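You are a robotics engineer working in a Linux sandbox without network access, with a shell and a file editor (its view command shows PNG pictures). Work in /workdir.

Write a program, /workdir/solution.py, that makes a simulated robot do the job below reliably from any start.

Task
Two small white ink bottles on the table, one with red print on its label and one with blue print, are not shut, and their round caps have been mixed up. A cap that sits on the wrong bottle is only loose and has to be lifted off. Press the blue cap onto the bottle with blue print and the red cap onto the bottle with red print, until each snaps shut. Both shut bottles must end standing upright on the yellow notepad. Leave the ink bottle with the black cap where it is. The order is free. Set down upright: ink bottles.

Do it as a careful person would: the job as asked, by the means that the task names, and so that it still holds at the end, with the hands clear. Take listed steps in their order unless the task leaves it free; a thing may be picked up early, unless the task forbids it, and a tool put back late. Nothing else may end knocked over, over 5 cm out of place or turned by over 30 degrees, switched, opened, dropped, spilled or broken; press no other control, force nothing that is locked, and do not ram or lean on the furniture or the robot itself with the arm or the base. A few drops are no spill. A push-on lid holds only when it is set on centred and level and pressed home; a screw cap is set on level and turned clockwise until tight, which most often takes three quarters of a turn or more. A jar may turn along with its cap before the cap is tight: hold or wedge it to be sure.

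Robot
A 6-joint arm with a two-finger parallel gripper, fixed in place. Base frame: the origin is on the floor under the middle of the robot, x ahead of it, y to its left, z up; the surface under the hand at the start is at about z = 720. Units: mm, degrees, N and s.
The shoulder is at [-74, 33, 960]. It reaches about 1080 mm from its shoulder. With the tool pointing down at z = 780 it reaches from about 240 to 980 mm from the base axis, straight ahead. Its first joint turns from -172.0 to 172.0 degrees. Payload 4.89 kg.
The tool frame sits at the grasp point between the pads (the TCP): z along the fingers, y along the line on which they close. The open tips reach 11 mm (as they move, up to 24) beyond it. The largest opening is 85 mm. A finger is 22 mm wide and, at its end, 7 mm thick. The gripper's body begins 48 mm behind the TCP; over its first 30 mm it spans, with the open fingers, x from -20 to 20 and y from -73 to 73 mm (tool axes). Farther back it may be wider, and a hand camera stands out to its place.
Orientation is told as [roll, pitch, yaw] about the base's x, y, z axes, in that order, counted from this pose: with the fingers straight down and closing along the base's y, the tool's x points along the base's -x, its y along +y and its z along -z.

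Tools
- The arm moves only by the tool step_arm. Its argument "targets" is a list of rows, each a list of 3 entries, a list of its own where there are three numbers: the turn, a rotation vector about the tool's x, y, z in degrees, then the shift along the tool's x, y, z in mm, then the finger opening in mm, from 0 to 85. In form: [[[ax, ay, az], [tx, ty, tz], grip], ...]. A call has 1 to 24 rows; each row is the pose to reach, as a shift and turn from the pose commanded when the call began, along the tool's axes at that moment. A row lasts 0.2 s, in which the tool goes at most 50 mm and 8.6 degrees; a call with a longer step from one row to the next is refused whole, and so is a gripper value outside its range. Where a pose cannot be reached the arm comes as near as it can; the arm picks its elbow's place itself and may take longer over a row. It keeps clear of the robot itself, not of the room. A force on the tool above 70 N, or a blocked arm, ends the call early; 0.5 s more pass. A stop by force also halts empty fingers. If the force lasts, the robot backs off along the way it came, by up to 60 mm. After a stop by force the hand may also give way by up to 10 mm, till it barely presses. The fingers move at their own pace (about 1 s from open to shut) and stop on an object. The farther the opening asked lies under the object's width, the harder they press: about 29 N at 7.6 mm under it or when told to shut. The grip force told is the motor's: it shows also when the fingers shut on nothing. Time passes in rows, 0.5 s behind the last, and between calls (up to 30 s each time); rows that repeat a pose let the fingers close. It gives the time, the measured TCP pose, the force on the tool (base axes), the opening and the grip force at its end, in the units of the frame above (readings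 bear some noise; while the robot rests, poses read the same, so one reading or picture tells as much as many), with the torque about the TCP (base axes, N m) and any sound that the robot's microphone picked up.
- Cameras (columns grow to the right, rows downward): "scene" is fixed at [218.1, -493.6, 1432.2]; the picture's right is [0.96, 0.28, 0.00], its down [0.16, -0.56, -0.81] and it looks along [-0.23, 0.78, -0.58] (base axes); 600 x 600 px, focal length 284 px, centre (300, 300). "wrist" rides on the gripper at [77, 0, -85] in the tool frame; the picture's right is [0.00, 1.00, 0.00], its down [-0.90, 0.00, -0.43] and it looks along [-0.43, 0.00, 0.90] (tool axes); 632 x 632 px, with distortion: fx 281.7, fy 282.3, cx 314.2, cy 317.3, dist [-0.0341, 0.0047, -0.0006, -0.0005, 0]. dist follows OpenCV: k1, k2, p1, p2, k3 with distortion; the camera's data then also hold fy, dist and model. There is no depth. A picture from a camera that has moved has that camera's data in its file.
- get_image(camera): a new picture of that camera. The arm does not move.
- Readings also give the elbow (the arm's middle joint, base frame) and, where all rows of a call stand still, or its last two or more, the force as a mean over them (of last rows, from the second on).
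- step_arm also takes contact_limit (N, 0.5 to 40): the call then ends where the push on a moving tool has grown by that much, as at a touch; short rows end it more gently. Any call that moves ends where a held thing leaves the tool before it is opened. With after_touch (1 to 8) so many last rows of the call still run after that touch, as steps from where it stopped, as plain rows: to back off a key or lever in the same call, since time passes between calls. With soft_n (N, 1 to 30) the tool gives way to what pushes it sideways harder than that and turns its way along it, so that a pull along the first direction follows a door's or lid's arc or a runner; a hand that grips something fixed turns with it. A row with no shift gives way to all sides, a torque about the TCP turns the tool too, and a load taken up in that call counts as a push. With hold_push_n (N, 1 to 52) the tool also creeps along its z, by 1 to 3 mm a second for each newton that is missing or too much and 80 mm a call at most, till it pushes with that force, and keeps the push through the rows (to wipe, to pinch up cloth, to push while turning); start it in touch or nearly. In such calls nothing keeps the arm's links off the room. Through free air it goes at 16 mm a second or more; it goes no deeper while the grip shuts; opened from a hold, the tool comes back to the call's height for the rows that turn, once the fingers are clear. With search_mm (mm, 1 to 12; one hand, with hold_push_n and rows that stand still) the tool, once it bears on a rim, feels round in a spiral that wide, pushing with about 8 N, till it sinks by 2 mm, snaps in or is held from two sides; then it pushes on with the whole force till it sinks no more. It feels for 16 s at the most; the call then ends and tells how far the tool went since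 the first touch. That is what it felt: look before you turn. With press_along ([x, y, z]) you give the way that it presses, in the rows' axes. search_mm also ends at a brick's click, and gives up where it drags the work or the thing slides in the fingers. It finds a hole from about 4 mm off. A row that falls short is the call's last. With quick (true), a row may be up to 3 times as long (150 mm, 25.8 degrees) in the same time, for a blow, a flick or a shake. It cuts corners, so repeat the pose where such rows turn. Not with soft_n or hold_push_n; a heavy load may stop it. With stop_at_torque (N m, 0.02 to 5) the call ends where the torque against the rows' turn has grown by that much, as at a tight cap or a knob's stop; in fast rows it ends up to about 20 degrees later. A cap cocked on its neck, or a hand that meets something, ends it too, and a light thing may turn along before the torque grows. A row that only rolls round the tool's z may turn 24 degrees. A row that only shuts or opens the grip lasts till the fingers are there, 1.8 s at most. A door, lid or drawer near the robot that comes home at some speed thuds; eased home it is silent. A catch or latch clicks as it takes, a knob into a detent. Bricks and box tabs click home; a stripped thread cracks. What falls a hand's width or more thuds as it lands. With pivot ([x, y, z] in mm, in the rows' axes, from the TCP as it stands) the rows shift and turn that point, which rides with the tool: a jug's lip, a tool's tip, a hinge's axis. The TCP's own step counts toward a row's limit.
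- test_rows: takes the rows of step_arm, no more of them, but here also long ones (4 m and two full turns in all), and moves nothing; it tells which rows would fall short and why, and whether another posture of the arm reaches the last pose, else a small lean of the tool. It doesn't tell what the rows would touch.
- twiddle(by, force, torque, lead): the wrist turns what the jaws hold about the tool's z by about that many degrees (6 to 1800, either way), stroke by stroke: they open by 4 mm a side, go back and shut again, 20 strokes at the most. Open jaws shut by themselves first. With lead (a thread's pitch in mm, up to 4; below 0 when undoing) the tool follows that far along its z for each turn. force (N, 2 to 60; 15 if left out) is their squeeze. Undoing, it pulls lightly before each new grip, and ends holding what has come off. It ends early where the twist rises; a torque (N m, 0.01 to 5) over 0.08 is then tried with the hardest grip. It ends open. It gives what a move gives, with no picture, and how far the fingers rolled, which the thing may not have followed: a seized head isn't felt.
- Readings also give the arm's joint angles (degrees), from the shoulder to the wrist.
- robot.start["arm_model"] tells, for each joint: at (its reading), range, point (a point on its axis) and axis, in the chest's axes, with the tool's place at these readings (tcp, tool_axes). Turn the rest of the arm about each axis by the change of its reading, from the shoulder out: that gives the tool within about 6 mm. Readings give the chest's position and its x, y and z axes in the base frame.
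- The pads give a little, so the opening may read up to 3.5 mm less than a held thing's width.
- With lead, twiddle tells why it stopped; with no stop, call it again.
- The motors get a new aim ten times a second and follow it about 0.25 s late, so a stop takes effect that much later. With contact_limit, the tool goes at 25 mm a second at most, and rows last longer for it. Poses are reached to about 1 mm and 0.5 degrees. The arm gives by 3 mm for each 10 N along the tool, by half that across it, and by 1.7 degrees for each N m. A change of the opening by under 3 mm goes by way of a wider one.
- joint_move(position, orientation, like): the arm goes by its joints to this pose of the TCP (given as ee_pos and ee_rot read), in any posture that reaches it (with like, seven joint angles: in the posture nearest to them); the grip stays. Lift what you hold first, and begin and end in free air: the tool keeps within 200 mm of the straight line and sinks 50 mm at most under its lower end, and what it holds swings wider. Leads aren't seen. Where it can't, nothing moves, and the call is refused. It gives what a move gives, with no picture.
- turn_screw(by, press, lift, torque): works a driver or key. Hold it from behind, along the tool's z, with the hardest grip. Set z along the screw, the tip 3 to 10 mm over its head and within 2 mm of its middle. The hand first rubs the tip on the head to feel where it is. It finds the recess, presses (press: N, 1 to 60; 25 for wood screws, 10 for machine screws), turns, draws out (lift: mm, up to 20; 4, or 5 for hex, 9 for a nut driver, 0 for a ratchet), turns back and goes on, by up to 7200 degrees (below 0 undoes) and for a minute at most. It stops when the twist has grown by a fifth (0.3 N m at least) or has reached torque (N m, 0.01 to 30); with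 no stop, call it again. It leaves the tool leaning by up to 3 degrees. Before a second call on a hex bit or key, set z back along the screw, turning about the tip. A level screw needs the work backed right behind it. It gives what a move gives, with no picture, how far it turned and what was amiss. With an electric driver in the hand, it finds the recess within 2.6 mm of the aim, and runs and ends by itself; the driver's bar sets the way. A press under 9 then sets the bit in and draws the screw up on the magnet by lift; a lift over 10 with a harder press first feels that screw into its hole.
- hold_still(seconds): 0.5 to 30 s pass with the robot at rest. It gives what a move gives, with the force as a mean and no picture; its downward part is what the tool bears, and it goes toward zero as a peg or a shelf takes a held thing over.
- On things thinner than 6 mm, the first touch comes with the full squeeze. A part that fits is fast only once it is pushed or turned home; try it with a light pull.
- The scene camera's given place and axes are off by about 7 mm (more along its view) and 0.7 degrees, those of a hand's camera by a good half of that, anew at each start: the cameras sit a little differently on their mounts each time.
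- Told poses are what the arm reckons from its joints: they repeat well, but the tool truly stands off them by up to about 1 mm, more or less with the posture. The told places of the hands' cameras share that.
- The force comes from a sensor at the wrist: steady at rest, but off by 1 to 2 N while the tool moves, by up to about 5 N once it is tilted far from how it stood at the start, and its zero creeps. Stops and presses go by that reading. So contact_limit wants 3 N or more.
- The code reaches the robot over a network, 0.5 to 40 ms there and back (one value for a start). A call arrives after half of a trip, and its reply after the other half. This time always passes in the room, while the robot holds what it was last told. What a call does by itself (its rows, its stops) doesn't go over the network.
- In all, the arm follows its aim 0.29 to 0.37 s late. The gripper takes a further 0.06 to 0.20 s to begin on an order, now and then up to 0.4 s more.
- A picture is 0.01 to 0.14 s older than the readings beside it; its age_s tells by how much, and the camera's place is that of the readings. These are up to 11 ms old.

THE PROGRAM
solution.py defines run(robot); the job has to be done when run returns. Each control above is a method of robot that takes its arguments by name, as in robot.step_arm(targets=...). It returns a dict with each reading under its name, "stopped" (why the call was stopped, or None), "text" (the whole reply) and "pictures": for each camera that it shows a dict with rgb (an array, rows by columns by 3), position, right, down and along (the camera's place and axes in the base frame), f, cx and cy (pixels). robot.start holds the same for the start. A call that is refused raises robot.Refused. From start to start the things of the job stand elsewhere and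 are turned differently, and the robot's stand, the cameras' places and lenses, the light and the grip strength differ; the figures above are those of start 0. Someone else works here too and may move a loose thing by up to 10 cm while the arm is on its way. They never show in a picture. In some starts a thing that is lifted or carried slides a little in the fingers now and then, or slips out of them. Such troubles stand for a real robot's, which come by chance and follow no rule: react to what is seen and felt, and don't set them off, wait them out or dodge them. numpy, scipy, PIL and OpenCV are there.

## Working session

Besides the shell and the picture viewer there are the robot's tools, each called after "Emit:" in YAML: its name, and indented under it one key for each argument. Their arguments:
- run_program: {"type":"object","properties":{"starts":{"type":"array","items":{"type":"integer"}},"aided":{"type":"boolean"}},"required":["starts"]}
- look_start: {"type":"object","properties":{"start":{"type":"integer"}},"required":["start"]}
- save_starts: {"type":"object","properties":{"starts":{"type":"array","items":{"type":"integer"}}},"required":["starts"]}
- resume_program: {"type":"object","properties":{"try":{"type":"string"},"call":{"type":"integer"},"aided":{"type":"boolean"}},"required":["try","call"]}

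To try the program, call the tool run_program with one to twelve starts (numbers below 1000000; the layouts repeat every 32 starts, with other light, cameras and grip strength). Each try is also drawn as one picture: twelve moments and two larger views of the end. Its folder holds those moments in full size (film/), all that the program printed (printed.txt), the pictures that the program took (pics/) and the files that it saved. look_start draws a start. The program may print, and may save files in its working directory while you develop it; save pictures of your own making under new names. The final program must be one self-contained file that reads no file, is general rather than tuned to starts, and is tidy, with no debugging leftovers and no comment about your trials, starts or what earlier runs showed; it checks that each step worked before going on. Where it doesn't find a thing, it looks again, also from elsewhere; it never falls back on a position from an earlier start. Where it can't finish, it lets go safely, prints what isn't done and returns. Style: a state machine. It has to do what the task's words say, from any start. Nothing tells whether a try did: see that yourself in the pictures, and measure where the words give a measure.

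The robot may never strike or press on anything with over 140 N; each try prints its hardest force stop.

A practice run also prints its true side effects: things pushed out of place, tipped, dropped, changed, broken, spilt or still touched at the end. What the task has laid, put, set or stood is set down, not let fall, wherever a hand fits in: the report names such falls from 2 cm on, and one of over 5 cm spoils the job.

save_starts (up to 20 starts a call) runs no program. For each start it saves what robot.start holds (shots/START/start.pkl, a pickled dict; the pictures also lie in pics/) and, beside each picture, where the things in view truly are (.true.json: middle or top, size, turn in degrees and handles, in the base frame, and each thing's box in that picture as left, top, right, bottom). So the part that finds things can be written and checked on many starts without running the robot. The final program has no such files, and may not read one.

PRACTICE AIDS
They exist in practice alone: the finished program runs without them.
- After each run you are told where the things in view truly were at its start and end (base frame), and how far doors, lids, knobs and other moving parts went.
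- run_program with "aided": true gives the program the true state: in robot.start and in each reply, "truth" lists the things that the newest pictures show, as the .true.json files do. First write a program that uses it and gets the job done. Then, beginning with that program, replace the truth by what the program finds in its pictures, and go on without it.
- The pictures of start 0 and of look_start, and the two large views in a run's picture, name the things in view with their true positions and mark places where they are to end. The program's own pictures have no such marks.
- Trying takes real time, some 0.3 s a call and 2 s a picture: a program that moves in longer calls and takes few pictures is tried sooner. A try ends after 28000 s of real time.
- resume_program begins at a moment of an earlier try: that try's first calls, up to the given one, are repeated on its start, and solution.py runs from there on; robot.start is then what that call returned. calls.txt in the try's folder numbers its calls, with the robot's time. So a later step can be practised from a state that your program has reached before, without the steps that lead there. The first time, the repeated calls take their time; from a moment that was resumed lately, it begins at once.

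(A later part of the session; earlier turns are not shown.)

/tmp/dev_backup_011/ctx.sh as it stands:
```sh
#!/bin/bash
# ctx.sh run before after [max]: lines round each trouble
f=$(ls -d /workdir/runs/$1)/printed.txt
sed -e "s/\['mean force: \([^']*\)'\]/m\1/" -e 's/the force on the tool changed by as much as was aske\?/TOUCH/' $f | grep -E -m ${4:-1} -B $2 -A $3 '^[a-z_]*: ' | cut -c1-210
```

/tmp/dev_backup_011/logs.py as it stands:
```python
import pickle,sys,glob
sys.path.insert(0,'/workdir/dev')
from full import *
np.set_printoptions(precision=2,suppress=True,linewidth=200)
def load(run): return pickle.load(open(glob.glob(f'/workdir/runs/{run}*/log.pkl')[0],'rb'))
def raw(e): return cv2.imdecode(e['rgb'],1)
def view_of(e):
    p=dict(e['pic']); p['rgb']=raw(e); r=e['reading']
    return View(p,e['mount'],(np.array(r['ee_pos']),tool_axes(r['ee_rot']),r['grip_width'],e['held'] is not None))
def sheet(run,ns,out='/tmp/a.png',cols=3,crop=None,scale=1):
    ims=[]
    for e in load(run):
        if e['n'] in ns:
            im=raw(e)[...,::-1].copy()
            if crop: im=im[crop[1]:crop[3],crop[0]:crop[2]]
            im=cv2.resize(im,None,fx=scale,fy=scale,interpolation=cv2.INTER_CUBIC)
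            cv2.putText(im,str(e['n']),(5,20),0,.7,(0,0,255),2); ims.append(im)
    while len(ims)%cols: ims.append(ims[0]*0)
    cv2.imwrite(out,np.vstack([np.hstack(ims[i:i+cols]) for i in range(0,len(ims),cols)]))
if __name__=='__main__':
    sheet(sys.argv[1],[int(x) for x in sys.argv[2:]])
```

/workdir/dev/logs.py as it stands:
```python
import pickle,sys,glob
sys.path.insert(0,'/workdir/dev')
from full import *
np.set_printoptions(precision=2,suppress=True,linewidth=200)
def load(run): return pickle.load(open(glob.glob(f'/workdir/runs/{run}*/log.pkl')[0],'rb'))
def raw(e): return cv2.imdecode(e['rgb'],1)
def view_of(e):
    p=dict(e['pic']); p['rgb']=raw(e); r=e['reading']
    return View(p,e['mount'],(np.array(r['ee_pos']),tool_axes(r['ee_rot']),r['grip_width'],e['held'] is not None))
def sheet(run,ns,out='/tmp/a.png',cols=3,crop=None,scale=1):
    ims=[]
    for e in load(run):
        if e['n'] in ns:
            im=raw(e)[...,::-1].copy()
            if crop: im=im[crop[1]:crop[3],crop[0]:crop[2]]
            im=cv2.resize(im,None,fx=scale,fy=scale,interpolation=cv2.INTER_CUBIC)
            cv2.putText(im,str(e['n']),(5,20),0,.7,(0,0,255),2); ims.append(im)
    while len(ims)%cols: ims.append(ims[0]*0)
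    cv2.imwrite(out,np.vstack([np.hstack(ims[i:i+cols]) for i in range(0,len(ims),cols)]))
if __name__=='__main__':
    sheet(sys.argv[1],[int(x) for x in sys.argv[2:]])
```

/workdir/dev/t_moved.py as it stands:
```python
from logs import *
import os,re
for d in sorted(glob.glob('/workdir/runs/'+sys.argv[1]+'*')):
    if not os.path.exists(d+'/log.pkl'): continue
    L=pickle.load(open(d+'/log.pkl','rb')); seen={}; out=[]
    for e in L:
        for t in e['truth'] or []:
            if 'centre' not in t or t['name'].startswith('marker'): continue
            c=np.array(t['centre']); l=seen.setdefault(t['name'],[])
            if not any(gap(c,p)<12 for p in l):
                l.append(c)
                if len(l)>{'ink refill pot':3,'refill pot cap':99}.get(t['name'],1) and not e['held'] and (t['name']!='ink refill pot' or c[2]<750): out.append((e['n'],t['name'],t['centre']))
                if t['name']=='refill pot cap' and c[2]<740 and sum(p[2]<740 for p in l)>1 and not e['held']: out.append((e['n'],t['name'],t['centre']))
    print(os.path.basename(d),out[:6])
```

```bash
cd /workdir && cat dev/p2_arm.py
```

```text
# ---------------------------------------------------------------- the arm

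class Trouble(Exception):
    """A step didn't go as planned; the state machine looks again and carries on from there."""


class OutOfReach(Trouble):
    """The arm can't take the pose that a step needs."""


class Pose(namedtuple("Pose", "position yaw tilt")):
    """A TCP pose. The fingers lean out toward `yaw` by `tilt` and close across that direction."""

    @property
    def axes(self):
        return tool_axes([0.0, -self.tilt, self.yaw])

    def shifted(self, shift):
        return self._replace(position=self.position + shift)


def tool_axes(roll_pitch_yaw):
    return Rotation.from_euler("xyz", roll_pitch_yaw, degrees=True).as_matrix() * [-1, 1, -1]


def pose_with(local, point, yaw, tilt):
    """The pose that brings a point given in the tool's axes to a point in the room."""
    return Pose(point - tool_axes([0.0, -tilt, yaw]) @ local, yaw, tilt)


class Arm:
    """Straight moves to absolute poses, and the arm's reach."""

    WRIST_BACK, WRIST_SIDE, WRIST_LINK = 242.0, 133.0, 100.0
    STRETCH = (230.0, 806.0)        # shoulder to wrist, inside the elbow's range
    ROWS, SETTLING_ROWS, ROW_TURN = 22, 2, 8.0

    def __init__(self, robot):
        self.robot, self.reading = robot, robot.start
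        self.shoulder = np.add(robot.start["chest position"], robot.start["arm_model"]["point"][0])
        self.opening = float(min(robot.start["grip_width"], 85.0))
        _, pitch, yaw = robot.start["ee_rot"]
        # Rows count from the commanded pose, which is never told: this is the estimate of it.
        self.aim, self.aim_axes = Pose(self.position, yaw, -pitch), self.axes

    @property
    def position(self):
        return np.array(self.reading["ee_pos"])

    @property
    def axes(self):
        return tool_axes(self.reading["ee_rot"])

    @property
    def width(self):
        return self.reading["grip_width"]

    def outward(self, point):
        return bearing(point - self.shoulder)

    def reaches(self, pose, spare=8.0):
        along = pose.axes[:, 2]
        wrist = pose.position - self.WRIST_BACK * along - self.shoulder
        swing = bearing(wrist) - np.degrees(np.arcsin(
            self.WRIST_SIDE / max(np.hypot(wrist[0], wrist[1]), self.WRIST_SIDE)))
        across = heading(swing + 90.0)
        link = np.cross(along, across)
        wrist = wrist - self.WRIST_SIDE * across - self.WRIST_LINK * link / np.linalg.norm(link)
        return (self.STRETCH[0] < np.linalg.norm(wrist) < self.STRETCH[1] - spare
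                and abs(swing) < 165 and abs(swing - pose.yaw) < 160)

    def move(self, goal, pace=45.0, contact=None, trust=1.0):
        """Go straight to a pose at `pace` mm a row. Returns whether a contact ended the move.

        `trust` is how far the pose measured at the end replaces the estimate of the commanded one.
        """
        while True:
            start = self.aim
            way, spin, lean = (b - a for a, b in zip(start, goal))
            turns = abs(spin) + abs(lean) > 1e-6
            count = max(1, int(np.ceil(max(np.linalg.norm(way) / pace,
                                           np.hypot(spin, lean) / self.ROW_TURN))))
            rows = []
            for row in range(1, min(count, self.ROWS) + 1):
                pose = Pose(*(a + d * row / count for a, d in zip(start, (way, spin, lean))))
                change = self.aim_axes.T @ pose.axes if turns else np.eye(3)
                rows.append([Rotation.from_matrix(change).as_rotvec(degrees=True).tolist(),
                             (self.aim_axes.T @ (pose.position - start.position)).tolist(),
                             self.opening])
            if contact is None:
                rows += rows[-1:] * self.SETTLING_ROWS
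            options = {} if contact is None else {"contact_limit": contact}
            self.reading = self.robot.step_arm(targets=rows, **options)
            stopped = self.reading["stopped"]
            if stopped and contact is not None and "as much as was asked" in stopped:
                share = (self.position - start.position) @ way / (way @ way)
                self.aim = start.shifted(way * np.clip(share, 0, 1))
                return True
            if stopped:
                self.take_measured()
                raise Trouble(f"a move was stopped ({stopped})")
            if turns:
                self.aim_axes = self.axes
            self.aim = pose.shifted(trust * (self.position - pose.position))
            if count <= self.ROWS:
                return False

    def take_measured(self):
        _, pitch, yaw = self.reading["ee_rot"]
        yaw = self.aim.yaw + (yaw - self.aim.yaw + 180) % 360 - 180
        self.aim, self.aim_axes = Pose(self.position, yaw, -pitch), self.axes

    def lift(self, rise, **options):
        return self.move(self.aim.shifted(rise * UP), **options)

    def fingers(self, opening):
        self.opening = float(opening)
        self.reading = self.robot.step_arm(targets=[[[0, 0, 0], [0, 0, 0], self.opening]] * 2)

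    def settle(self):
        self.reading = self.robot.hold_still(seconds=0.6)

    def heard_snap(self):
        return any(line.startswith("heard") and ("snap" in line or "click" in line)
                   for line in self.reading["text"].splitlines())


# ---------------------------------------------------------------- keeping clear

CAMERA = np.array([77.0, 0.0, -85.0])
CLEAR_Z = TABLE_Z + PAD_THICKNESS + CAPPED_HEIGHT + 12      # over every bottle


def hand_balls(opening):
    """The hand as balls in the tool's axes: (centres, radii)."""
    tip, half = tip_length(opening), opening / 2
    balls = [(*CAMERA, 34.0), (0, 0, -85, 40.0), (0, 0, -150, 50.0)]
    for side in (-1, 1):
        balls += [(x, side * (half + 5), tip - 6, 6.0) for x in (-6, 6)]
        balls += [(0, side * (half + 7), tip - 20, 13.0), (0, side * (half + 12), tip - 40, 17.0),
                  (0, side * (half / 2 + 34), -38, 18.0), (0, side * 55, -64, 20.0)]
    balls = np.array(balls)
    return balls[:, :3], balls[:, 3]


def hand_clearance(pose, opening, things):
    """The least distance between the hand and any of the things."""
    centres, radii = hand_balls(opening)
    centres = pose.position + centres @ pose.axes.T
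    least = np.inf
    for thing in things:
        radius = BOTTLE_RADIUS if thing.is_bottle else CAP_RADIUS
        beside = np.hypot(*(centres - thing.top)[:, :2].T) - radius
        above = centres[:, 2] - thing.top[2]
        least = min(least, np.min(np.hypot(np.maximum(beside, 0), np.maximum(above, 0)) - radii))
    return least


def hovering(pose, opening):
    """The pose, raised as far as it takes for the hand to pass over every bottle."""
    centres, radii = hand_balls(opening)
    lowest = np.min(pose.position[2] + centres @ pose.axes[2] - radii)
    return pose.shifted(UP * max(0.0, CLEAR_Z - lowest))


def route(start, goal, discs):
    """The corners of the shortest level way round discs [(middle, radius)], or None."""
    discs = [(middle[:2], min(radius, gap(middle, start) - 1, gap(middle, goal) - 1))
             for middle, radius in discs]
    nodes = [start[:2], goal[:2]] + [middle + 1.08 * radius * direction
                                     for middle, radius in discs for direction in NORMALS[::5]]

    def free(a, b):
        way = b - a
        return all(gap(middle, a + way * np.clip((middle - a) @ way / (way @ way + 1e-9), 0, 1))
                   >= radius for middle, radius in discs)

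    queue, reached = [(0.0, [0])], set()
    while queue:
        length, path = heapq.heappop(queue)
        if path[-1] == 1:
            return [nodes[index] for index in path[1:]]
        if path[-1] not in reached:
            reached.add(path[-1])
            for index, node in enumerate(nodes):
                if index not in reached and free(nodes[path[-1]], node):
                    heapq.heappush(queue, (length + gap(nodes[path[-1]], node) + 5, path + [index]))
    return None
```

```bash
cd /workdir && sed -n 1,360p dev/p3_job.py
```

```text
# ---------------------------------------------------------------- the job

CAP_OPENING = 52.0              # finger opening round a cap
TILTS = (0.0, 6.0, 12.0, 18.0, 24.0, 30.0, 36.0)
TURN_TILTS = (-50.0, 36.0)      # the hand swings between these to turn a cap over
CARRY_HEIGHT = 18.5             # of a carried bottle's foot: just over the pad and the flat things
SURVEY_Z = 1020.0
TOUCH, PRESS, HARD_PRESS = 3.0, 17.0, 38.0
NECK_PLAY = 0.55                # how far off centre a cap still drops over the neck
NECK_DEPTH = RIM_HEIGHT + CAP_HEIGHT - CAPPED_HEIGHT

# Ways to look at a place: the camera's distance back and up, and the hand's swing round it.
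PAD_LOOKS = ((90, 330, 0), (130, 380, 0), (90, 330, 30), (90, 330, -30))
LABEL_LOOKS = ((130, 150, 0), (130, 150, 50))
THING_LOOKS = ((130, 180, 0), (150, 260, 0), (130, 180, 45), (130, 180, -45), (20, 220, 0))
SEARCH_LOOKS = ((20, 260, 0), (140, 200, 45), (140, 200, -45))


@dataclass
class Held:
    """What the fingers hold: always by the cap."""
    colour: str
    top: np.ndarray             # middle of the cap's top, in the tool's axes
    axes: np.ndarray            # the cap's axes, in the tool's
    origin: np.ndarray          # where the cap's top was when it was grasped
    width: float                # the fingers' opening on it
    tries_left: int             # at setting it on its bottle, before it is laid down again
    with_bottle: bool = False


Sight = namedtuple("Sight", "view things pad")


def grip_pose(cap_middle, yaw, tilt, tip_gap):
    """The pose in which the shut fingertips end `tip_gap` over a level cap's lower edge."""
    ahead = min(6.0, tilt / 4)
    height = tip_gap + FINGER_HALF_WIDTH * abs(np.sin(np.radians(tilt))) - CAP_HEIGHT / 2
    return pose_with(UP * tip_length(2 * CAP_RADIUS),
                     cap_middle + ahead * heading(yaw) + height * UP, yaw, tilt)


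def turning_poses(cap_middle, yaw, tilts, on_side):
    """The poses in which to take a cap and to put it down a quarter turn on, tips off the table."""
    heights = np.array([CAP_RADIUS, CAP_HEIGHT / 2])[::1 if on_side else -1]
    sines, cosines = np.sin(np.radians(tilts)), np.cos(np.radians(tilts))
    x, beyond = np.linalg.solve(np.column_stack([-sines, cosines]),
                                heights - 2.0 - FINGER_HALF_WIDTH * np.abs(sines))
    local = np.array([x, 0.0, tip_length(2 * CAP_RADIUS) - beyond])
    return [pose_with(local, cap_middle + (height - heights[0]) * UP, yaw, tilt)
            for height, tilt in zip(heights, tilts)]


def uncapped(bottle):
    return Thing(bottle.top + (RIM_HEIGHT - CAPPED_HEIGHT) * UP, None, True, bottle.label)


class Job:
    """The state machine. Each state is a method that returns the name of the next one."""

    def __init__(self, robot):
        self.robot, self.arm = robot, Arm(robot)
        self.mount, self.calibrated = np.zeros(6), False
        self.things, self.pad, self.held = [], None, None
        self.shut = set()       # colours whose cap has snapped or has borne its bottle
        self.fallen = {}        # for each cap that may have tumbled: about where it should lie
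        self.colour = None      # the colour being worked on
        self.centre = None      # where to begin looking
        self.spot = None        # where the carried bottle is to stand
        self.vain_surveys = 0
        self.visits = Counter()

    def run(self):
        state = "survey"
        while state != "end":
            self.visits[state] += 1
            if self.visits[state] > 60 or self.visits["recover"] > 16:
                state = "give_up"
            try:
                state = getattr(self, state)()
            except (Trouble, self.robot.Refused) as trouble:
                print(f"{state}: {trouble}")
                state = "end" if state == "give_up" else "recover"

    # ------------------------------------------------------------ what is known

    def bottle(self, colour):
        return next((thing for thing in self.things if thing.label == colour), None)

    def cap(self, colour):
        return next((thing for thing in self.things if thing.cap == colour), None)

    def others(self, *these):
        return [thing for thing in self.things if all(thing is not this for this in these)]

    def unheld_colours(self):
        return [colour for colour in COLOURS if not (self.held and self.held.colour == colour)]

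    def things_known(self):
        return all(map(self.bottle, COLOURS)) and all(map(self.cap, self.unheld_colours()))

    def all_known(self):
        return self.pad is not None and self.things_known()

    def on_pad(self, thing):
        return bool(self.pad and thing.is_level and self.pad.margin(thing.top) > BOTTLE_RADIUS + 2)

    def level_of(self, thing):
        """The height of a thing's top when it rests where it is."""
        raised = self.pad is not None and self.pad.margin(thing.top) > 0
        return TABLE_Z + thing.height + PAD_THICKNESS * raised

    def unfinished(self):
        problems = []
        for colour in COLOURS:
            bottle = self.bottle(colour)
            if colour not in self.shut:
                problems.append(f"the {colour} bottle isn't shut")
            if bottle is None or not self.on_pad(bottle):
                problems.append(f"the {colour} bottle isn't seen to stand on the notepad")
        return problems

    def believable(self, seen):
        """Whether to take a sighting for true: other things can pass for a tumbled cap."""
        if seen.is_level:
            return True
        if seen.is_bottle:
            return bool(seen.label) or any(old.label and gap(old.top, seen.top) < 20
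                                           for old in self.things)
        known = self.cap(seen.cap)
        return gap(seen.top, known.top) < 130 if known else gap(seen.top, self.fallen[seen.cap]) < 400

    def note(self, seen):
        """Enter a sighting, in place of whatever it shows to be out of date."""
        if seen.is_bottle and seen.cap in self.shut:
            seen.label = seen.label or seen.cap
        for old in list(self.things):
            if gap(old.top, seen.top) < 15 and old.is_bottle and seen.is_bottle:
                seen.label = seen.label or old.label
            if (gap(old.top, seen.top) < 25 or (seen.cap and old.cap == seen.cap)
                    or (seen.label and old.label == seen.label)):
                self.things = self.others(old)
        self.things.append(seen)

    # ------------------------------------------------------------ looking

    def picture(self):
        self.arm.settle()
        picture = self.robot.get_image(camera="wrist")["pictures"]["wrist"]
        hand = (self.arm.position, self.arm.axes, self.arm.width, self.held is not None)
        return View(picture, self.mount, hand)

    def look(self, pose):
        """Take a picture from a pose and enter what it shows."""
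        self.travel(pose)
        view = self.picture()
        pad = find_pad(view, view.eye, 2.2 * (view.eye[2] - TABLE_Z))
        if pad and pad.whole:
            self.pad = pad
        things = find_things(view, self.level_of, self.unheld_colours(), self.fallen)
        things = list(filter(self.believable, things))
        for thing in things:
            self.note(thing)
        return Sight(view, things, pad)

    def travel(self, goal):
        """Go to a pose over the bottles, rising first where the hand is among them."""
        self.rise()
        self.arm.move(hovering(goal, self.arm.opening), pace=25 if self.held else 45)

    def rise(self):
        raised = hovering(self.arm.aim, self.arm.opening)
        if raised.position[2] > self.arm.aim.position[2] + 1:
            self.arm.move(raised, pace=10)

    def clear_view(self):
        """Spread empty fingers, so that the camera sees between them."""
        if not self.held:
            self.rise()
            self.arm.opening = 85.0

    def viewpoint(self, target, back, up, swing=0.0, side=0.0, tilts=(0.0, 10.0, 20.0, 30.0)):
        """A pose whose camera is `back` short of a target, or as little farther as reach needs."""
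        yaw, choices = self.arm.outward(target) + swing, []
        for extra, tilt in itertools.product(range(0, 260, 15), tilts):
            eye = target - (back + extra) * heading(yaw) + side * heading(yaw + 90.0) + up * UP
            pose = hovering(pose_with(CAMERA, eye, yaw, tilt), self.arm.opening)
            if self.arm.reaches(pose):
                rise = pose.position[2] + pose.axes[2] @ CAMERA - target[2]
                past_fingers = np.degrees(np.arctan2(back + extra + 20, rise)) - tilt - 28
                if past_fingers < 0:
                    return pose
                choices.append((past_fingers, pose))
        if not choices:
            raise OutOfReach("found no place to look from")
        return min(choices, key=lambda choice: choice[0])[1]

    def sweep(self):
        """Poses from which to search the table, nearest to the last sign of the job first."""
        middle = self.arm.outward(self.centre) + 8 * self.vain_surveys
        for swing in (0, -24, 24, -48, 48):
            for distance, tilt in ((570, 0.0), (740, 12.0)):
                yaw = middle + swing
                place = self.arm.shoulder + (distance - 50 * self.vain_surveys) * heading(yaw)
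                pose = Pose(at_height(place, SURVEY_Z), yaw, tilt)
                if self.arm.reaches(pose):
                    yield pose

    def look_closer(self, hints, taken):
        """Read unread labels and look round the places in `hints`, till all things are known."""
        while not self.things_known():
            unread = [thing.top for thing in self.things
                      if thing.is_bottle and not thing.label and thing.cap != "black"
                      and not all(map(self.bottle, COLOURS))]
            due = [(way, place) for way, place in [*itertools.product(LABEL_LOOKS, unread),
                                                   *itertools.product(SEARCH_LOOKS, hints)]
                   if not any(way == old_way and gap(place, old) < 20 for old_way, old in taken)]
            if not due:
                return
            way, place = due[0]
            taken.append(due[0])
            with contextlib.suppress(OutOfReach):
                self.look(self.viewpoint(place, *way))

    def look_at_pad(self, guess):
        """Measure the pad from close by; it is None afterwards if it didn't show whole."""
        for way in PAD_LOOKS:
            pad = self.look(self.viewpoint(guess, *way)).pad
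            if pad is None:
                break
            if pad.whole:
                return
            guess = pad.middle
        self.pad = None

    def approach(self, thing):
        """Look at a thing from a slant that shows its label. Returns it as it is seen now."""
        def same(other):
            return (other.cap == thing.cap and other.is_bottle == thing.is_bottle
                    and gap(other.top, thing.top) < 130
                    and (other.label == thing.label or thing.label is None))

        for way in THING_LOOKS:
            matches = list(filter(same, self.look(self.viewpoint(thing.top, *way)).things))
            if matches:
                return min(matches, key=lambda other: gap(other.top, thing.top))
        self.things = self.others(thing)
        raise Trouble("a thing isn't where it was seen")

    def measure(self, thing, yaw, tilt):
        """Triangulate a thing from two sides, with the hand turned as it will be for the work."""
        views, swing = [], yaw - self.arm.outward(thing.top)
        for side in (-50, 50):
            self.travel(self.viewpoint(thing.top, 35, 130, swing, side, (tilt,)))
            views.append(self.picture())
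        self.refine(thing, views, 7.0)
        return views

    def refine(self, thing, views, search):
        level = replace(thing, top=thing.middle + UP * CAP_HEIGHT / 2, axis=UP)
        fitted, support = fit_round(views, level, 20.0, (search, 2.5, 1.5, 1.5))
        if thing.cap in self.fallen and support < 0.85:
            tumbled, its_support = fit_tumbled(views, thing, search)
            if its_support > support + 0.1:
                fitted, support = tumbled, its_support
        if support < 0.6:
            raise Trouble("a thing has moved")
        if not thing.is_bottle:
            fitted = right_way_round(views[-1], fitted)
        thing.top, thing.axis = fitted.top, fitted.axis

    def see_held(self, view):
        """Update where the held cap sits in the fingers. Returns whether it showed well enough."""
        position, axes = view.hand[:2]
        before = np.append(self.held.top, 0.0)

        def placed(values):
            return position + axes @ values[:3], axes @ turn([0, values[3], 0]) @ self.held.axes

        def fit(values, turn_play):
            for search in (9.0, 4.0, 2.0, 1.5):
                top, cap_axes = placed(values)
                outline = Outline(view, self.held.colour, top, search, cap_axes)
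                outline.weight *= np.abs(NORMALS[:, 1]) > 0.5
                values = solve(lambda trial: [outline.errors(*placed(trial)),
                                              (trial - before) / [30, 3, 30, turn_play]], values)
            return values, outline.support(*placed(values))

        values, support = fit(before, 30.0)
        if abs(values[3]) < 3.0:
            values, support = fit(np.append(values[:3], 0.0), 0.01)
        if support > 0.45:
            self.held.top, self.held.axes = values[:3], turn([0, values[3], 0]) @ self.held.axes
        return support > 0.45

    # ------------------------------------------------------------ handling

    def stance(self, cap, tilts, avoid):
        """The (yaw, tilt) in which the hand takes a cap squarely and with most room."""
        choices, spare = [], 0.0 if self.held else 8.0
        for tilt, swing in itertools.product(tilts, range(-90, 91, 15 if cap.is_level else 5)):
            pose = grip_pose(cap.middle, self.arm.outward(cap.top) + swing, tilt, 1.0)
            if all(self.arm.reaches(pose.shifted(rise * UP), spare) for rise in (0, 70)):
                room = min(hand_clearance(pose, CAP_OPENING, avoid), 15.0)
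                askew = abs(np.sin(2 * np.arcsin(np.clip(cap.axis @ pose.axes[:, 1], -1, 1))))
                choices.append((room - 10 * askew - 0.02 * abs(swing) - 0.2 * tilt, pose.yaw, tilt))
        if not choices:
            raise OutOfReach("out of reach")
        return max(choices)[1:]

    def line_up(self, thing, least_tilt=0.0):
        """Measure a thing; returns the pose in which to take it by its cap."""
        tilts = [tilt for tilt in TILTS if tilt >= least_tilt]
        yaw, tilt = self.stance(thing, tilts, self.others(thing))
        self.arm.opening = CAP_OPENING
        self.measure(thing, yaw, tilt)
        if not thing.is_level:
            yaw, tilt = self.stance(thing, tilts, self.others(thing))
        return grip_pose(thing.middle, yaw, tilt, 0.8 if thing.is_bottle else 1.8)

    def grasp(self, thing, pose):
        """Take hold of a thing by its cap, in this pose."""
        self.travel(pose)
        if self.arm.move(pose, pace=4, contact=5.0, trust=0.5):
            raise Trouble("the fingers met something on the way down")
        view, cap_axes = self.picture(), axes_along(thing.axis)
        outline = Outline(view, thing.cap, thing.top, 3.0, cap_axes)
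        if (outline.support(thing.top, cap_axes, play=2.5) < 0.5 and thing.is_level
                and not screened(view.eye, thing.top, self.others(thing))):
            raise Trouble("the cap isn't between the fingers")
        self.arm.fingers(0)
        least = 2 * CAP_RADIUS if thing.is_level else CAP_HEIGHT
        if not least - 3.5 < self.arm.width < 2 * CAP_RADIUS + 3.5:
            raise Trouble("the fingers didn't close on the cap")
        top, axes = thing.middle + UP * CAP_HEIGHT / 2, self.arm.axes
        self.held = Held(thing.cap, axes.T @ (top - self.arm.position), axes.T, top,
                         self.arm.width, 3 if thing.lean < 6 else 0)
        self.things = self.others(thing)
        self.fallen.pop(thing.cap, None)

    def lift_off(self, bottle):
        """Lift the cap grasped on a bottle, and see whether the bottle comes along."""
        self.held.with_bottle = True
        self.shift_held_to(self.held.origin + CARRY_HEIGHT * UP, pace=3)
        view = self.picture()
        self.see_held(view)
        came = read_label(view, self.held_top() - CAPPED_HEIGHT * UP)
        stayed = read_label(view, self.held.origin - CAPPED_HEIGHT * UP)
        if came or (bottle.cap in self.shut and not stayed):
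            if bottle.label != bottle.cap:
                raise Trouble("the wrong cap is fast on a bottle")
            self.shut.add(bottle.cap)
        else:
            self.held.with_bottle = False
            self.note(uncapped(bottle))

    def held_top(self):
        return self.arm.position + self.arm.axes @ self.held.top
```

```bash
cd /workdir && sed -n 360,720p dev/p3_job.py
```

```text
    def level_tilt(self):
        """The hand's tilt at which the held cap is level."""
        return float(np.degrees(np.arctan2(-self.held.axes[0, 2], -self.held.axes[2, 2])))

    def shift_held_to(self, top, **options):
        """Bring the held cap's top to a point without turning the hand."""
        return self.arm.move(
            self.arm.aim._replace(position=top - self.arm.axes @ self.held.top), **options)

    def lower(self, depth):
        """Lower what is held, by this much at the most, until it rests."""
        if not self.arm.lift(-depth, pace=1.5, contact=TOUCH):
            raise Trouble("nothing was felt under what is held")

    def stand_bottle(self, top):
        """Stand the held bottle down with its cap's top at about this point, and let go."""
        self.lower(self.held_top()[2] - top[2] + 8)
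        if abs(self.held_top()[2] - top[2]) > 6.5:
            raise Trouble("the bottle rests on something else")
        self.note(Thing(at_height(self.held_top(), top[2]), self.held.colour, True, self.held.colour))
        self.release()

    def lay_cap(self):
        """Lay the held cap down where it hangs, and let go."""
        self.lower(self.held_top()[2] - TABLE_Z)
        cap = Thing(at_height(self.held_top(), TABLE_Z + CAP_HEIGHT), self.held.colour)
        self.fallen[cap.cap] = cap.top
        self.note(cap)
        self.release()

    def release(self):
        self.arm.fingers(min(self.arm.width + 20, 85.0))
        self.held = None
        self.rise()

    def carry_to(self, top):
        """Carry the held bottle low round the other things until it hangs over a place."""
        start, first_yaw, tilt = self.held_top(), self.arm.aim.yaw, self.arm.aim.tilt
        yaw, _ = self.stance(Thing(top), (tilt,), self.things)
        corners = route(start, top, [(thing.top, 2 * BOTTLE_RADIUS + 18) for thing in self.things])
        if corners is None:
            raise Trouble("the way is blocked")
        lengths = np.cumsum([gap(a, b) for a, b in zip([start] + corners, corners)])
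        for corner, share in zip(corners, lengths / max(lengths[-1], 1e-6)):
            z = start[2] + share * (top[2] + CARRY_HEIGHT - start[2])
            self.arm.move(pose_with(self.held.top, at_height(corner, z),
                                    first_yaw + share * (yaw - first_yaw), tilt), pace=15)

    def feel_for_neck(self, on_rim):
        """Lower the held cap at the likeliest places in turn until it passes the bottle's rim."""
        steps = np.arange(-3, 3.01, 0.1)
        offsets = np.stack(np.meshgrid(steps, steps), -1)
        odds = (1 + np.sum(offsets ** 2, -1) / 0.6 ** 2) ** -2.0
        for _ in range(9):
            best = ndimage.gaussian_filter(odds, NECK_PLAY / 0.2)
            target = on_rim + at_height(offsets[np.unravel_index(best.argmax(), best.shape)], 0)
            for height in (3.5, 2.0) * 2:
                self.shift_held_to(target + height * UP, pace=6, trust=0.5)
                if gap(self.held_top(), target) < 0.3:
                    break
            if not self.shift_held_to(at_height(self.held_top(), on_rim[2] - NECK_DEPTH - 4),
                                      pace=1.0, contact=TOUCH):
                raise Trouble("the bottle isn't under the cap")
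            here = self.held_top()
            if here[2] < on_rim[2] - 3.0:
                return
            miss = np.linalg.norm(offsets - (here - on_rim)[:2], axis=-1)
            odds *= np.clip((miss - NECK_PLAY) / 0.4 + 0.5, 0.03, 1)
            self.shift_held_to(at_height(here, on_rim[2] + 2), pace=3, trust=0.5)
        raise Trouble("the cap doesn't go over the neck")

    def pad_spot(self, bottle):
        """A place on the pad for this bottle that leaves a good one for the other."""
        steps = np.arange(-100, 101, 8.0)
        grid = np.stack(np.meshgrid(steps, steps), -1).reshape(-1, 2)
        spots = self.pad.middle[:2] + grid @ self.pad.axes
        spots = spots[self.pad.margin(spots) > BOTTLE_RADIUS + 12]
        out = np.linalg.norm(spots - self.arm.shoulder[:2], axis=1)
        cost = np.maximum(out - 860, 0) + 0.03 * out + 0.8 * np.maximum(55 - self.pad.margin(spots), 0)
        for other in self.others(bottle):
            cost += 20 * np.maximum(74 - np.linalg.norm(spots - other.top[:2], axis=1), 0)
        if not any(self.on_pad(self.bottle(colour)) for colour in COLOURS):
            apart = np.linalg.norm(spots[:, None] - spots[None], axis=-1) > 76
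            cost = cost + np.min(np.where(apart, cost, 1e4), axis=1)
        return at_height(spots[np.argmin(cost)], self.pad.middle[2] + CAPPED_HEIGHT)

    def bare_spot(self, near):
        """A roomy, bare place on the table near a point and well in reach."""
        near = at_height(self.arm.shoulder + 560 * heading(self.arm.outward(near)), TABLE_Z)
        points, bare = find_clutter(self.look(self.viewpoint(near, 60, 340)).view, near, 240)
        out = np.linalg.norm(points[..., :2] - self.arm.shoulder[:2], axis=-1)
        score = (3 * np.minimum(bare, 70) - 0.2 * np.linalg.norm(points - near, axis=-1)
                 - 3 * np.maximum(np.abs(out - 560) - 70, 0))
        for thing in self.things:
            score -= 2 * np.maximum(130 - np.linalg.norm((points - thing.top)[..., :2], axis=-1), 0)
        best = np.unravel_index(score.argmax(), score.shape)
        if bare[best] < CAP_RADIUS + 6:
            raise Trouble("found no bare place on the table")
        return points[best]

    # ------------------------------------------------------------ states

    def survey(self):
        """Find both bottles, both caps and the pad."""
        if self.centre is None:
            scene = View(self.robot.start["pictures"]["scene"], np.zeros(6))
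            pad = find_pad(scene, self.arm.shoulder, 1200)
            self.centre = pad.middle if pad else self.arm.position
        self.clear_view()
        hints = [*self.fallen.values(), *(thing.top for thing in self.things if thing.is_bottle)]
        self.things, self.pad, taken = [], None, []
        for count, pose in enumerate(self.sweep()):
            pad = self.look(pose).pad
            if count == 0:
                continue
            if pad and self.pad is None:
                self.look_at_pad(pad.middle)
            self.look_closer(hints, taken)
            if self.all_known() and (self.cap("black") or count > 4):
                self.centre = np.mean([self.pad.middle, *(thing.top for thing in self.things)], 0)
                self.vain_surveys = 0
                return "plan" if self.calibrated else "calibrate"
        for colour in self.unheld_colours():
            if not self.cap(colour):
                self.fallen.setdefault(colour, at_height(self.centre, TABLE_Z))
        self.vain_surveys += 1
        return "survey" if self.vain_surveys < 3 else "give_up"

    def calibrate(self):
        """Learn the wrist camera's true mount by looking at one cap from several poses."""
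        cap = min((self.cap(colour) for colour in COLOURS),
                  key=lambda thing: abs(gap(thing.top, self.arm.shoulder) - 600))
        cap = self.approach(cap)
        sightings = []
        for way in ((70, 150, 70), (10, 140, 0, 70), (10, 140, 0, -70), (110, 150), (70, 150, -70),
                    (90, 240)):
            sight = self.look(self.viewpoint(cap.top, *way))
            sightings += [(sight.view, thing) for thing in sight.things if thing.cap]
        tracks = []
        for thing in self.things:
            shown = [view for view, seen in sightings
                     if seen.cap == thing.cap and gap(seen.top, thing.top) < 14]
            if len(shown) > 1 and thing.lean < 1:
                tracks.append((thing, self.level_of(thing), shown))
        if max((len(shown) for _, _, shown in tracks), default=0) < 5 or (
                calibrate(self.mount, tracks) < 0.8):
            self.mount[:] = 0
            raise Trouble("the camera couldn't be calibrated")
        self.calibrated = True
        return "plan"

    def plan(self):
        """Choose the next piece of work from what is known."""
        if not self.all_known():
            return "survey"
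        self.shut = {colour for colour in self.shut if self.bottle(colour).cap == colour}
        if self.held:
            self.colour = self.held.colour
            free = self.bottle(self.colour).cap is None
            return "set_cap" if free and self.held.tries_left else "park_cap"
        for wanted, state in ((lambda c: self.bottle(c).cap == c and c not in self.shut, "push_cap"),
                              (lambda c: self.bottle(c).cap is None, "take_cap"),
                              (lambda c: c not in self.shut and self.cap(c).is_bottle, "take_cap"),
                              (lambda c: not self.on_pad(self.bottle(c)), "take_bottle")):
            due = [colour for colour in COLOURS if wanted(colour)]
            if due:
                self.colour = due[0]
                return state
        return "verify"

    def take_cap(self):
        """Pick the cap off the table or off a bottle on which it is loose."""
        self.clear_view()
        bottle = self.approach(self.bottle(self.colour))
        _, tilt = self.stance(bottle, TILTS, self.others(bottle))
        if self.cap(self.colour) is None:
            return "survey"
        cap = self.approach(self.cap(self.colour))
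        pose = self.line_up(cap, tilt)
        if not cap.is_bottle and (abs(cap.lean - 90) < 15 or cap.lean > 172) and self.turn_over(cap):
            return "plan"
        self.grasp(cap, pose)
        if not cap.is_bottle:
            self.arm.lift(16, pace=3)
            return "plan"
        self.lift_off(cap)
        if self.held.with_bottle:
            self.stand_bottle(self.held.origin)
        return "plan"

    def turn_over(self, cap):
        """Give a cap on its side or upside down a quarter turn, if there is room for that."""
        outward, on_side = self.arm.outward(cap.top), cap.lean < 135
        swings = range(-90, 91, 15)
        if on_side:
            swings = [(bearing(cap.axis) - outward + 90) % 180 - 90]
            self.travel(self.viewpoint(cap.middle, 120, 120, swings[0]))
            seen = right_way_round(self.picture(), cap)
            cap.top, cap.axis = seen.top, seen.axis
        choices = []
        for swing, tilts in itertools.product(swings, (TURN_TILTS, TURN_TILTS[::-1])):
            poses = turning_poses(cap.middle, outward + swing, tilts, on_side)
            if on_side and (cap.axis @ heading(outward + swing)) * tilts[1] < 0:
                continue
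            room = min(hand_clearance(pose, CAP_OPENING, self.others(cap)) for pose in poses)
            if room > 10 and all(self.arm.reaches(pose.shifted(rise * UP))
                                 for pose in poses for rise in (0, 70)):
                choices.append((min(room, 30.0) - 0.05 * abs(swing), poses))
        if not choices or gap(cap.top, self.arm.shoulder) > 720:
            return False
        taking, laying = max(choices, key=lambda choice: choice[0])[1]
        self.grasp(cap, taking)
        self.arm.lift(25, pace=4)
        self.arm.move(laying.shifted(18 * UP), pace=10)
        self.lay_cap()
        return True

    def park_cap(self):
        """Lay the held cap on the table, to take it anew from there."""
        top = self.bare_spot(self.held.origin) + CAP_HEIGHT * UP
        yaw, tilt = self.stance(Thing(top), (self.level_tilt(),), self.things)
        self.travel(pose_with(self.held.top, top, yaw, tilt))
        self.shift_held_to(top + 25 * UP, pace=8)
        self.lay_cap()
        return "plan"

    def set_cap(self):
        """Bring the held cap over the neck of its bottle."""
        self.held.tries_left -= 1
        bottle = self.bottle(self.colour)
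        try:
            yaw, tilt = self.stance(bottle, (self.level_tilt(),), self.others(bottle))
        except OutOfReach:
            return "park_cap"
        views = self.measure(bottle, yaw, tilt)
        seen = self.see_held(views[-1])
        self.travel(pose_with(self.held.top, bottle.top + 68 * UP, yaw, self.level_tilt()))
        views.append(self.picture())
        self.refine(bottle, views, 2.5)
        if not (self.see_held(views[-1]) or seen):
            raise Trouble("the cap isn't seen between the fingers")
        self.feel_for_neck(bottle.top + CAP_HEIGHT * UP)
        return "press_cap"

    def press_cap(self):
        """Press the held cap home until it snaps."""
        snapped = self.arm.heard_snap()
        self.arm.lift(-12, pace=1, contact=PRESS)
        if snapped or self.arm.heard_snap():
            self.shut.add(self.colour)
        bottle = self.bottle(self.colour)
        bottle.top = at_height(self.held_top(), bottle.top[2] + CAPPED_HEIGHT - RIM_HEIGHT)
        bottle.cap = self.colour
        self.release()
        return "plan"

    def push_cap(self):
        """Push a cap that sits on its own bottle home with the shut fingertips."""
        self.clear_view()
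        self.fallen[self.colour] = self.bottle(self.colour).top
        bottle = self.approach(self.bottle(self.colour))
        _, yaw, tilt = self.line_up(bottle)
        if not bottle.is_level or bottle.top[2] > self.level_of(bottle) + 7:
            return "take_cap"
        del self.fallen[self.colour]
        tip = np.array([FINGER_HALF_WIDTH * (tilt > 0), 0.0, tip_length(0)])
        self.arm.fingers(0)
        self.travel(pose_with(tip, bottle.top, yaw, tilt))
        self.arm.move(pose_with(tip, bottle.top + 3 * UP, yaw, tilt), pace=6)
        self.arm.lift(-21, pace=1, contact=HARD_PRESS)
        snapped = self.arm.heard_snap()
        self.rise()
        if not snapped:
            return "take_bottle"
        self.shut.add(self.colour)
        return "plan"

    def take_bottle(self):
        """Lift a bottle by its cap, which also shows that the cap holds."""
        self.clear_view()
        self.look_at_pad(self.pad.middle)
        if not self.all_known():
            return "survey"
        bottle = self.approach(self.bottle(self.colour))
        if not self.all_known():
            return "survey"
        self.spot = bottle.top if self.on_pad(bottle) else self.pad_spot(bottle)
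        _, tilt = self.stance(Thing(self.spot), TILTS, self.others(bottle))
        self.grasp(bottle, self.line_up(bottle, tilt))
        self.lift_off(bottle)
        return "carry_bottle" if self.held.with_bottle else "plan"

    def carry_bottle(self):
        """Stand the held bottle on the pad."""
        self.carry_to(self.spot)
        view = self.picture()
        around = at_height(self.spot, self.pad.middle[2]) + (BOTTLE_RADIUS + 8) * RING[::4]
        around = around[(around - self.spot) @ heading(self.arm.aim.yaw) < -12]
        if np.mean(tint(view.colours_at(view.project(around[None])), "yellow") > 0.25) < 0.6:
            raise Trouble("the notepad isn't under the bottle")
        self.see_held(view)
        self.stand_bottle(self.spot)
        return "plan"

    def verify(self):
        """See that both bottles stand on the pad with their own caps."""
        self.clear_view()
        for colour in COLOURS:
            if self.bottle(colour):
                self.approach(self.bottle(colour))
        self.look_at_pad(self.pad.middle)
        if self.unfinished():
            return "plan"
        print("Both bottles are shut and stand on the notepad.")
        return "end"

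    def recover(self):
        """Put a carried bottle back, free an empty hand, and look at everything anew."""
        if self.held:
            self.arm.fingers(0)
            if self.arm.width < self.held.width - 3.5:
                self.fallen[self.held.colour] = at_height(self.held_top(), TABLE_Z)
                self.held = None
        if self.held and self.held.with_bottle:
            if gap(self.held_top(), self.held.origin) > 5:
                self.carry_to(self.held.origin)
            self.stand_bottle(self.held.origin)
        elif not self.held and self.arm.opening == 0 and self.arm.width > 5:
            self.release()
        self.rise()
        return "survey"

    def give_up(self):
        """Put down whatever is held, lift the hand clear and say what is left undone."""
        try:
            if self.held and not self.held.with_bottle:
                self.park_cap()
        except Trouble as trouble:
            print(f"park_cap: {trouble}")
        print("Not done: " + ("; ".join(self.unfinished()) or "the last check") + ".")
        if self.held:
            self.arm.lift(TABLE_Z - self.arm.position[2], pace=2, contact=TOUCH)
            self.release()
        self.rise()
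        return "end"


def run(robot):
    Job(robot).run()
```

```bash
cd /workdir && cat dev/ctx.sh dev/show.sh dev/hook.py; dev/ctx.sh 015_start35 8 6; dev/ctx.sh 015_start64 8 6; cd dev; python3 t_moved.py 015_
```

```text
#!/bin/bash
# ctx.sh run before after [max]: lines round each trouble
f=$(ls -d /workdir/runs/$1)/trace.txt
sed -e "s/\['mean force: \([^']*\)'\]/m\1/" -e 's/the force on the tool changed by as much as was aske\?/TOUCH/' $f | grep -E -m ${4:-1} -B $2 -A $3 '^[a-z_]*: ' | cut -c1-210
#!/bin/bash
# show.sh run from to
f=$(ls -d /workdir/runs/$1*)/trace.txt
grep -v -E '^\.\.\.|picture$' $f | sed -e "s/\['mean force: \([^']*\)'\]/m\1/" -e 's/the force on the tool changed by as much as was aske/TOUCH/' | sed -n "${2:-1},${3:-200}p" | cut -c1-${4:-200}


# ======== development logging (not part of the final program) ========
import pickle as _pk, time as _time, traceback as _tb
np.set_printoptions(precision=2, suppress=True, linewidth=200)
_LOG = []
import builtins as _b
_TRACE=[]
def print(*a):
    t=' '.join(str(x) for x in a); _TRACE.append(t)
    if t.startswith(('Not done','Both','Traceback','cpu')): _b.print(t)
def _brief(l):
    extra=[x[:70] for x in l['text'].split('\n') if not x.startswith(('time_s','ee_','ft_f','torque','grip_w','finger_f','joint','elbow','chest'))]
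    return '%.1f p%s r%s f%s g%.1f/%.0f %s'%(l['time_s'],l['ee_pos'],l['ee_rot'],l['ft_force'],l['grip_width'],l['finger_force'],extra or '')
class _Spy:
    def __init__(s, robot): s.r=robot; s.start=robot.start; s.Refused=robot.Refused; s.n=0; s.last=robot.start; s.job=None
    def __getattr__(s, name):
        def call(**kw):
            r=getattr(s.r,name)(**kw); s.n+=1
            if name=='get_image':
                j=s.job
                _LOG.append(dict(n=s.n,pic={k:v for k,v in r['pictures']['wrist'].items() if k!='rgb'},rgb=cv2.imencode('.png',r['pictures']['wrist']['rgb'])[1],truth=r.get('truth'),
                                 reading={k:v for k,v in s.last.items() if k in('ee_pos','ee_rot','grip_width')},held=j and j.held and dict(vars(j.held)),mount=j and j.mount.copy()))
                print('  #%d picture'%s.n)
            else:
                s.last=r; t=''
                j=s.job
                if j and j.held and r.get('truth'):
                    R=tool_axes(r['ee_rot']); c=[(np.linalg.norm(np.subtract(x['centre'],r['ee_pos'])),x) for x in r['truth'] if x['name']=='refill pot cap']
                    if c: x=min(c,key=lambda q:q[0])[1]; t=' TRUE cap in hand %s tilt %s'%(R.T@np.subtract(x['centre'],r['ee_pos']),x['tilt'])
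                if name!='hold_still' or r['stopped']: print('  #%d'%s.n,_brief(r)+t)
            return r
        return call
def _wrap(name):
    f=getattr(Job,name)
    def g(self,*a,**k):
        if name in _STATES: print('STATE',name,self.colour)
        r=f(self,*a,**k)
        if name=='look': print('     saw',[(t.cap,'B' if t.is_bottle else '-',t.label,t.top.round(1).tolist())+((round(t.lean),) if t.lean>1 else ()) for t in r[1]])
        if name=='measure': print('     measured',a[0].cap,a[0].top,'lean %.0f to %.0f'%(a[0].lean,bearing(a[0].axis)))
        if name=='see_held': print('     held',self.held.top,r)
        if name=='turn_over': print('TURNED',r)
        if name=='grasp': print('     grasped',self.held.top)
        if name=='calibrate': print('     mount',self.mount)
        if name in('look_at_pad','survey'): print('     pad',self.pad and (self.pad.middle,self.pad.half_size*2,bearing(self.pad.axes[0])))
        return r
    setattr(Job,name,g)
_STATES=[n for n in 'survey calibrate plan take_cap set_cap press_cap push_cap park_cap take_bottle carry_bottle verify recover give_up flip_cap raise_bottle level_cap'.split() if hasattr(Job,n)]
for _n in _STATES+['look','measure','see_held','grasp','look_at_pad','turn_over']: _wrap(_n)
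def run(robot):
    spy=_Spy(robot); t=_time.process_time()
    try:
        spy.job=Job(spy); spy.job.run()
    except Exception: print(_tb.format_exc())
    _pk.dump(_LOG,open('log.pkl','wb'))
    print('cpu %.0f'%(_time.process_time()-t), 'visits',dict(spy.job.visits))
    open('trace.txt','w').write('\n'.join(_TRACE)+'\n')
     held [-0.43  0.51 10.21] True
STATE plan blue
STATE set_cap blue
  #51 64.6 p[199.4, 552.3, 822.8] r[-0.2, 0.2, 76.1] f[-1.0, 0.2, -0.3] g31.3/32 m[-0.68, 0.32, -0.54] TRUE cap in hand [ 0.09 -0.6  16.8 ] tilt 0
  #52 66.4 p[147.8, 630.4, 821.9] r[-0.1, 0.2, 86.5] f[-0.7, -0.1, -1.0] g31.3/33 m[-0.72, 0.53, -0.46] TRUE cap in hand [ 0.33 -0.19 16.9 ] tilt 0
  #54 picture
  #55 69.6 p[48.1, 636.4, 822.8] r[0.2, 0.3, 86.5] f[-0.4, -0.1, -0.8] g31.3/32 m[-0.89, 0.23, -0.31] TRUE cap in hand [ 0.32  0.02 16.8 ] tilt 0
  #57 picture
set_cap: a thing has moved
STATE recover blue
  #58 71.8 p[48.1, 636.4, 822.7] r[0.2, 0.3, 86.5] f[-0.8, 0.2, -1.2] g31.3/32 m[-0.57, 0.16, -0.73] TRUE cap in hand [ 0.32  0.02 16.7 ] tilt 0
STATE survey blue
  #59 75.0 p[196.3, 553.5, 1020.3] r[0.2, 0.2, 76.3] f[-0.5, 0.6, -0.3] g31.3/33 m[-0.89, 0.28, 0.0] TRUE cap in hand [ 0.5   0.11 17.3 ] tilt 0
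  #61 picture
     saw [(None, 'B', None, [199.6, 552.1, 776.0]), (None, 'B', None, [145.9, 563.0, 776.0]), ('black', 'B', None, [409.3, 561.4, 778.5])]
  #94 126.9 p[300.1, 669.2, 761.2] r[-0.1, 0.1, 70.3] f[0.1, -0.1, -0.7] g31.5/20 m[0.34, -0.3, -0.57] TRUE cap in hand [-0.75  0.4  19.2 ] tilt 0
STATE plan red
STATE set_cap red
  #95 129.4 p[300.0, 669.2, 822.1] r[-0.1, 0.1, 70.3] f[0.0, -0.3, -0.2] g31.5/21 m[0.23, -0.32, -0.1] TRUE cap in hand [-0.79  0.3  19.1 ] tilt 0
  #96 131.8 p[259.9, 506.5, 823.1] r[0.0, 0.4, 73.4] f[0.3, -0.1, -0.2] g31.5/21 m[0.12, -0.6, -0.08] TRUE cap in hand [-0.64  0.05 19.1 ] tilt 0
  #98 picture
  #99 134.9 p[163.6, 533.7, 823.2] r[0.0, 0.4, 73.4] f[0.7, 0.0, -0.2] g31.5/20 m[0.21, 0.1, -0.05] TRUE cap in hand [-0.54 -0.3  19.2 ] tilt 0
  #101 picture
set_cap: a thing has moved
STATE recover red
  #102 137.2 p[163.6, 533.7, 823.2] r[0.0, 0.4, 73.4] f[0.7, 0.1, -0.2] g31.5/21 m[0.61, 0.0, -0.21] TRUE cap in hand [-0.54 -0.3  19.2 ] tilt 0
STATE survey red
  #103 140.1 p[235.0, 542.8, 1019.6] r[0.1, 0.0, 72.4] f[0.2, -0.3, -0.5] g31.5/20 m[0.29, -0.4, -0.12] TRUE cap in hand [-0.19  0.03 18.6 ] tilt 0
  #105 picture
     saw [('blue', 'B', 'blue', [137.2, 564.2, 778.5]), ('black', 'B', None, [411.1, 489.9, 778.5])]
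015_start35 [(42, 'ink refill pot', [146.0, 562.0, 748.0])]
015_start38 []
015_start39 []
015_start40 []
015_start42 []
015_start43 []
015_start44 []
015_start46 []
015_start64 []
015_start65 []
015_start66 []
015_start67 []
```

```bash
cd /workdir && grep -n "" runs/015_start64/trace.txt | sed -n '/set_cap: a thing/,+14p' | cut -c1-220; grep -n "saw\|measured" runs/015_start64/trace.txt | cut -c1-260 | head -40; python3 dev/logs.py 015_start64 98 101 105; ls runs/015_start64
```

```text
111:set_cap: a thing has moved
112:STATE recover red
113:  #102 137.2 p[163.6, 533.7, 823.2] r[0.0, 0.4, 73.4] f[0.7, 0.1, -0.2] g31.5/21 ['mean force: [0.61, 0.0, -0.21]'] TRUE cap in hand [-0.54 -0.3  19.2 ] tilt 0
114:STATE survey red
115:  #103 140.1 p[235.0, 542.8, 1019.6] r[0.1, 0.0, 72.4] f[0.2, -0.3, -0.5] g31.5/20 ['mean force: [0.29, -0.4, -0.12]'] TRUE cap in hand [-0.19  0.03 18.6 ] tilt 0
116:  #105 picture
117:     saw [('blue', 'B', 'blue', [137.2, 564.2, 778.5]), ('black', 'B', None, [411.1, 489.9, 778.5])]
118:  #106 144.5 p[287.3, 703.7, 1020.1] r[0.0, -12.1, 72.0] f[0.1, -0.2, 0.3] g31.5/21 ['mean force: [0.1, 0.05, 0.65]'] TRUE cap in hand [-0.72 -0.29 18.67] tilt 12
119:  #108 picture
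120:     saw []
121:  #109 149.4 p[445.5, 537.7, 954.2] r[-0.3, 0.0, 54.7] f[0.3, -0.4, -0.2] g31.5/21 ['mean force: [0.52, -0.47, -0.21]'] TRUE cap in hand [-0.53 -0.14 18.2 ] tilt 0
122:  #111 picture
123:     saw [('black', 'B', None, [410.4, 489.7, 778.5])]
124:  #112 154.8 p[144.7, 622.1, 954.5] r[0.1, -0.2, 81.9] f[0.5, 0.0, 0.1] g31.5/21 ['mean force: [0.14, 0.17, 0.29]'] TRUE cap in hand [-0.87 -0.2  18.5 ] tilt 0
125:  #114 picture
4:     saw [('blue', 'B', None, [201.1, 468.5, 778.5]), ('red', '-', None, [303.5, 658.6, 733.4]), (None, 'B', None, [138.0, 555.9, 776.0]), ('black', 'B', None, [414.2, 476.6, 778.5])]
7:     saw [('red', '-', None, [300.9, 657.2, 733.4])]
10:     saw [('blue', 'B', 'red', [199.1, 469.4, 778.5])]
13:     saw [('blue', 'B', 'red', [200.2, 469.2, 778.5]), ('red', '-', None, [301.4, 656.8, 733.4]), (None, 'B', 'blue', [137.9, 555.3, 776.0])]
18:     saw [('red', '-', None, [298.7, 660.0, 733.4])]
21:     saw [('red', '-', None, [307.6, 665.6, 733.4])]
24:     saw [('red', '-', None, [300.1, 659.8, 733.4])]
27:     saw [('red', '-', None, [297.1, 662.6, 733.4])]
30:     saw [('red', '-', None, [298.8, 660.0, 733.4])]
33:     saw [('red', '-', None, [291.9, 667.9, 733.4])]
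36:     saw [('red', '-', None, [299.8, 661.2, 733.4]), (None, 'B', 'blue', [131.7, 556.5, 776.0])]
42:     saw [('blue', 'B', 'red', [200.4, 479.5, 778.5]), ('red', '-', None, [301.0, 670.8, 733.4]), (None, 'B', 'blue', [137.2, 565.1, 776.0])]
45:     saw [('blue', 'B', 'red', [199.9, 479.3, 778.5]), ('red', '-', None, [300.4, 670.8, 733.4]), (None, 'B', 'blue', [136.7, 564.9, 776.0]), ('black', 'B', None, [411.7, 490.6, 778.5])]
50:     measured blue [199.95 479.39 778.52] lean 0 to 0
66:     measured None [136.93 564.45 777.43] lean 0 to 0
89:     saw [('blue', 'B', 'blue', [136.5, 564.7, 778.5]), ('red', '-', None, [300.6, 670.7, 733.4]), (None, 'B', 'red', [200.3, 480.0, 776.0])]
92:     saw [('red', '-', None, [299.9, 669.4, 733.4])]
97:     measured red [300.12 669.54 733.46] lean 0 to 0
117:     saw [('blue', 'B', 'blue', [137.2, 564.2, 778.5]), ('black', 'B', None, [411.1, 489.9, 778.5])]
120:     saw []
123:     saw [('black', 'B', None, [410.4, 489.7, 778.5])]
126:     saw [('blue', 'B', 'blue', [137.1, 564.4, 778.5]), (None, 'B', None, [200.7, 479.3, 776.0])]
129:     saw [(None, 'B', 'red', [200.2, 480.0, 776.0])]
137:     measured None [199.89 479.49 777.35] lean 0 to 0
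155:     saw []
159:     saw [('blue', 'B', 'blue', [137.0, 564.7, 778.5]), ('red', 'B', 'red', [201.3, 479.5, 778.5])]
164:     measured blue [136.71 564.28 778.98] lean 0 to 0
184:     saw [('blue', 'B', 'blue', [159.6, 764.8, 786.5])]
188:     saw [('red', 'B', 'red', [200.7, 479.4, 778.5]), ('black', 'B', None, [411.6, 490.4, 778.5])]
193:     measured red [200.4  479.21 779.22] lean 0 to 0
214:     saw [('blue', 'B', 'blue', [159.7, 764.4, 786.5]), ('red', 'B', 'red', [224.4, 805.0, 786.5])]
217:     saw [('blue', 'B', 'blue', [159.6, 763.9, 786.5]), ('red', 'B', 'red', [224.1, 804.4, 786.5])]
220:     saw [('blue', 'B', 'blue', [159.4, 764.6, 786.5]), ('red', 'B', 'red', [224.1, 804.7, 786.5])]
calls.txt
film
film.png
log.pkl
pics
printed.txt
solution.py
trace.txt
```

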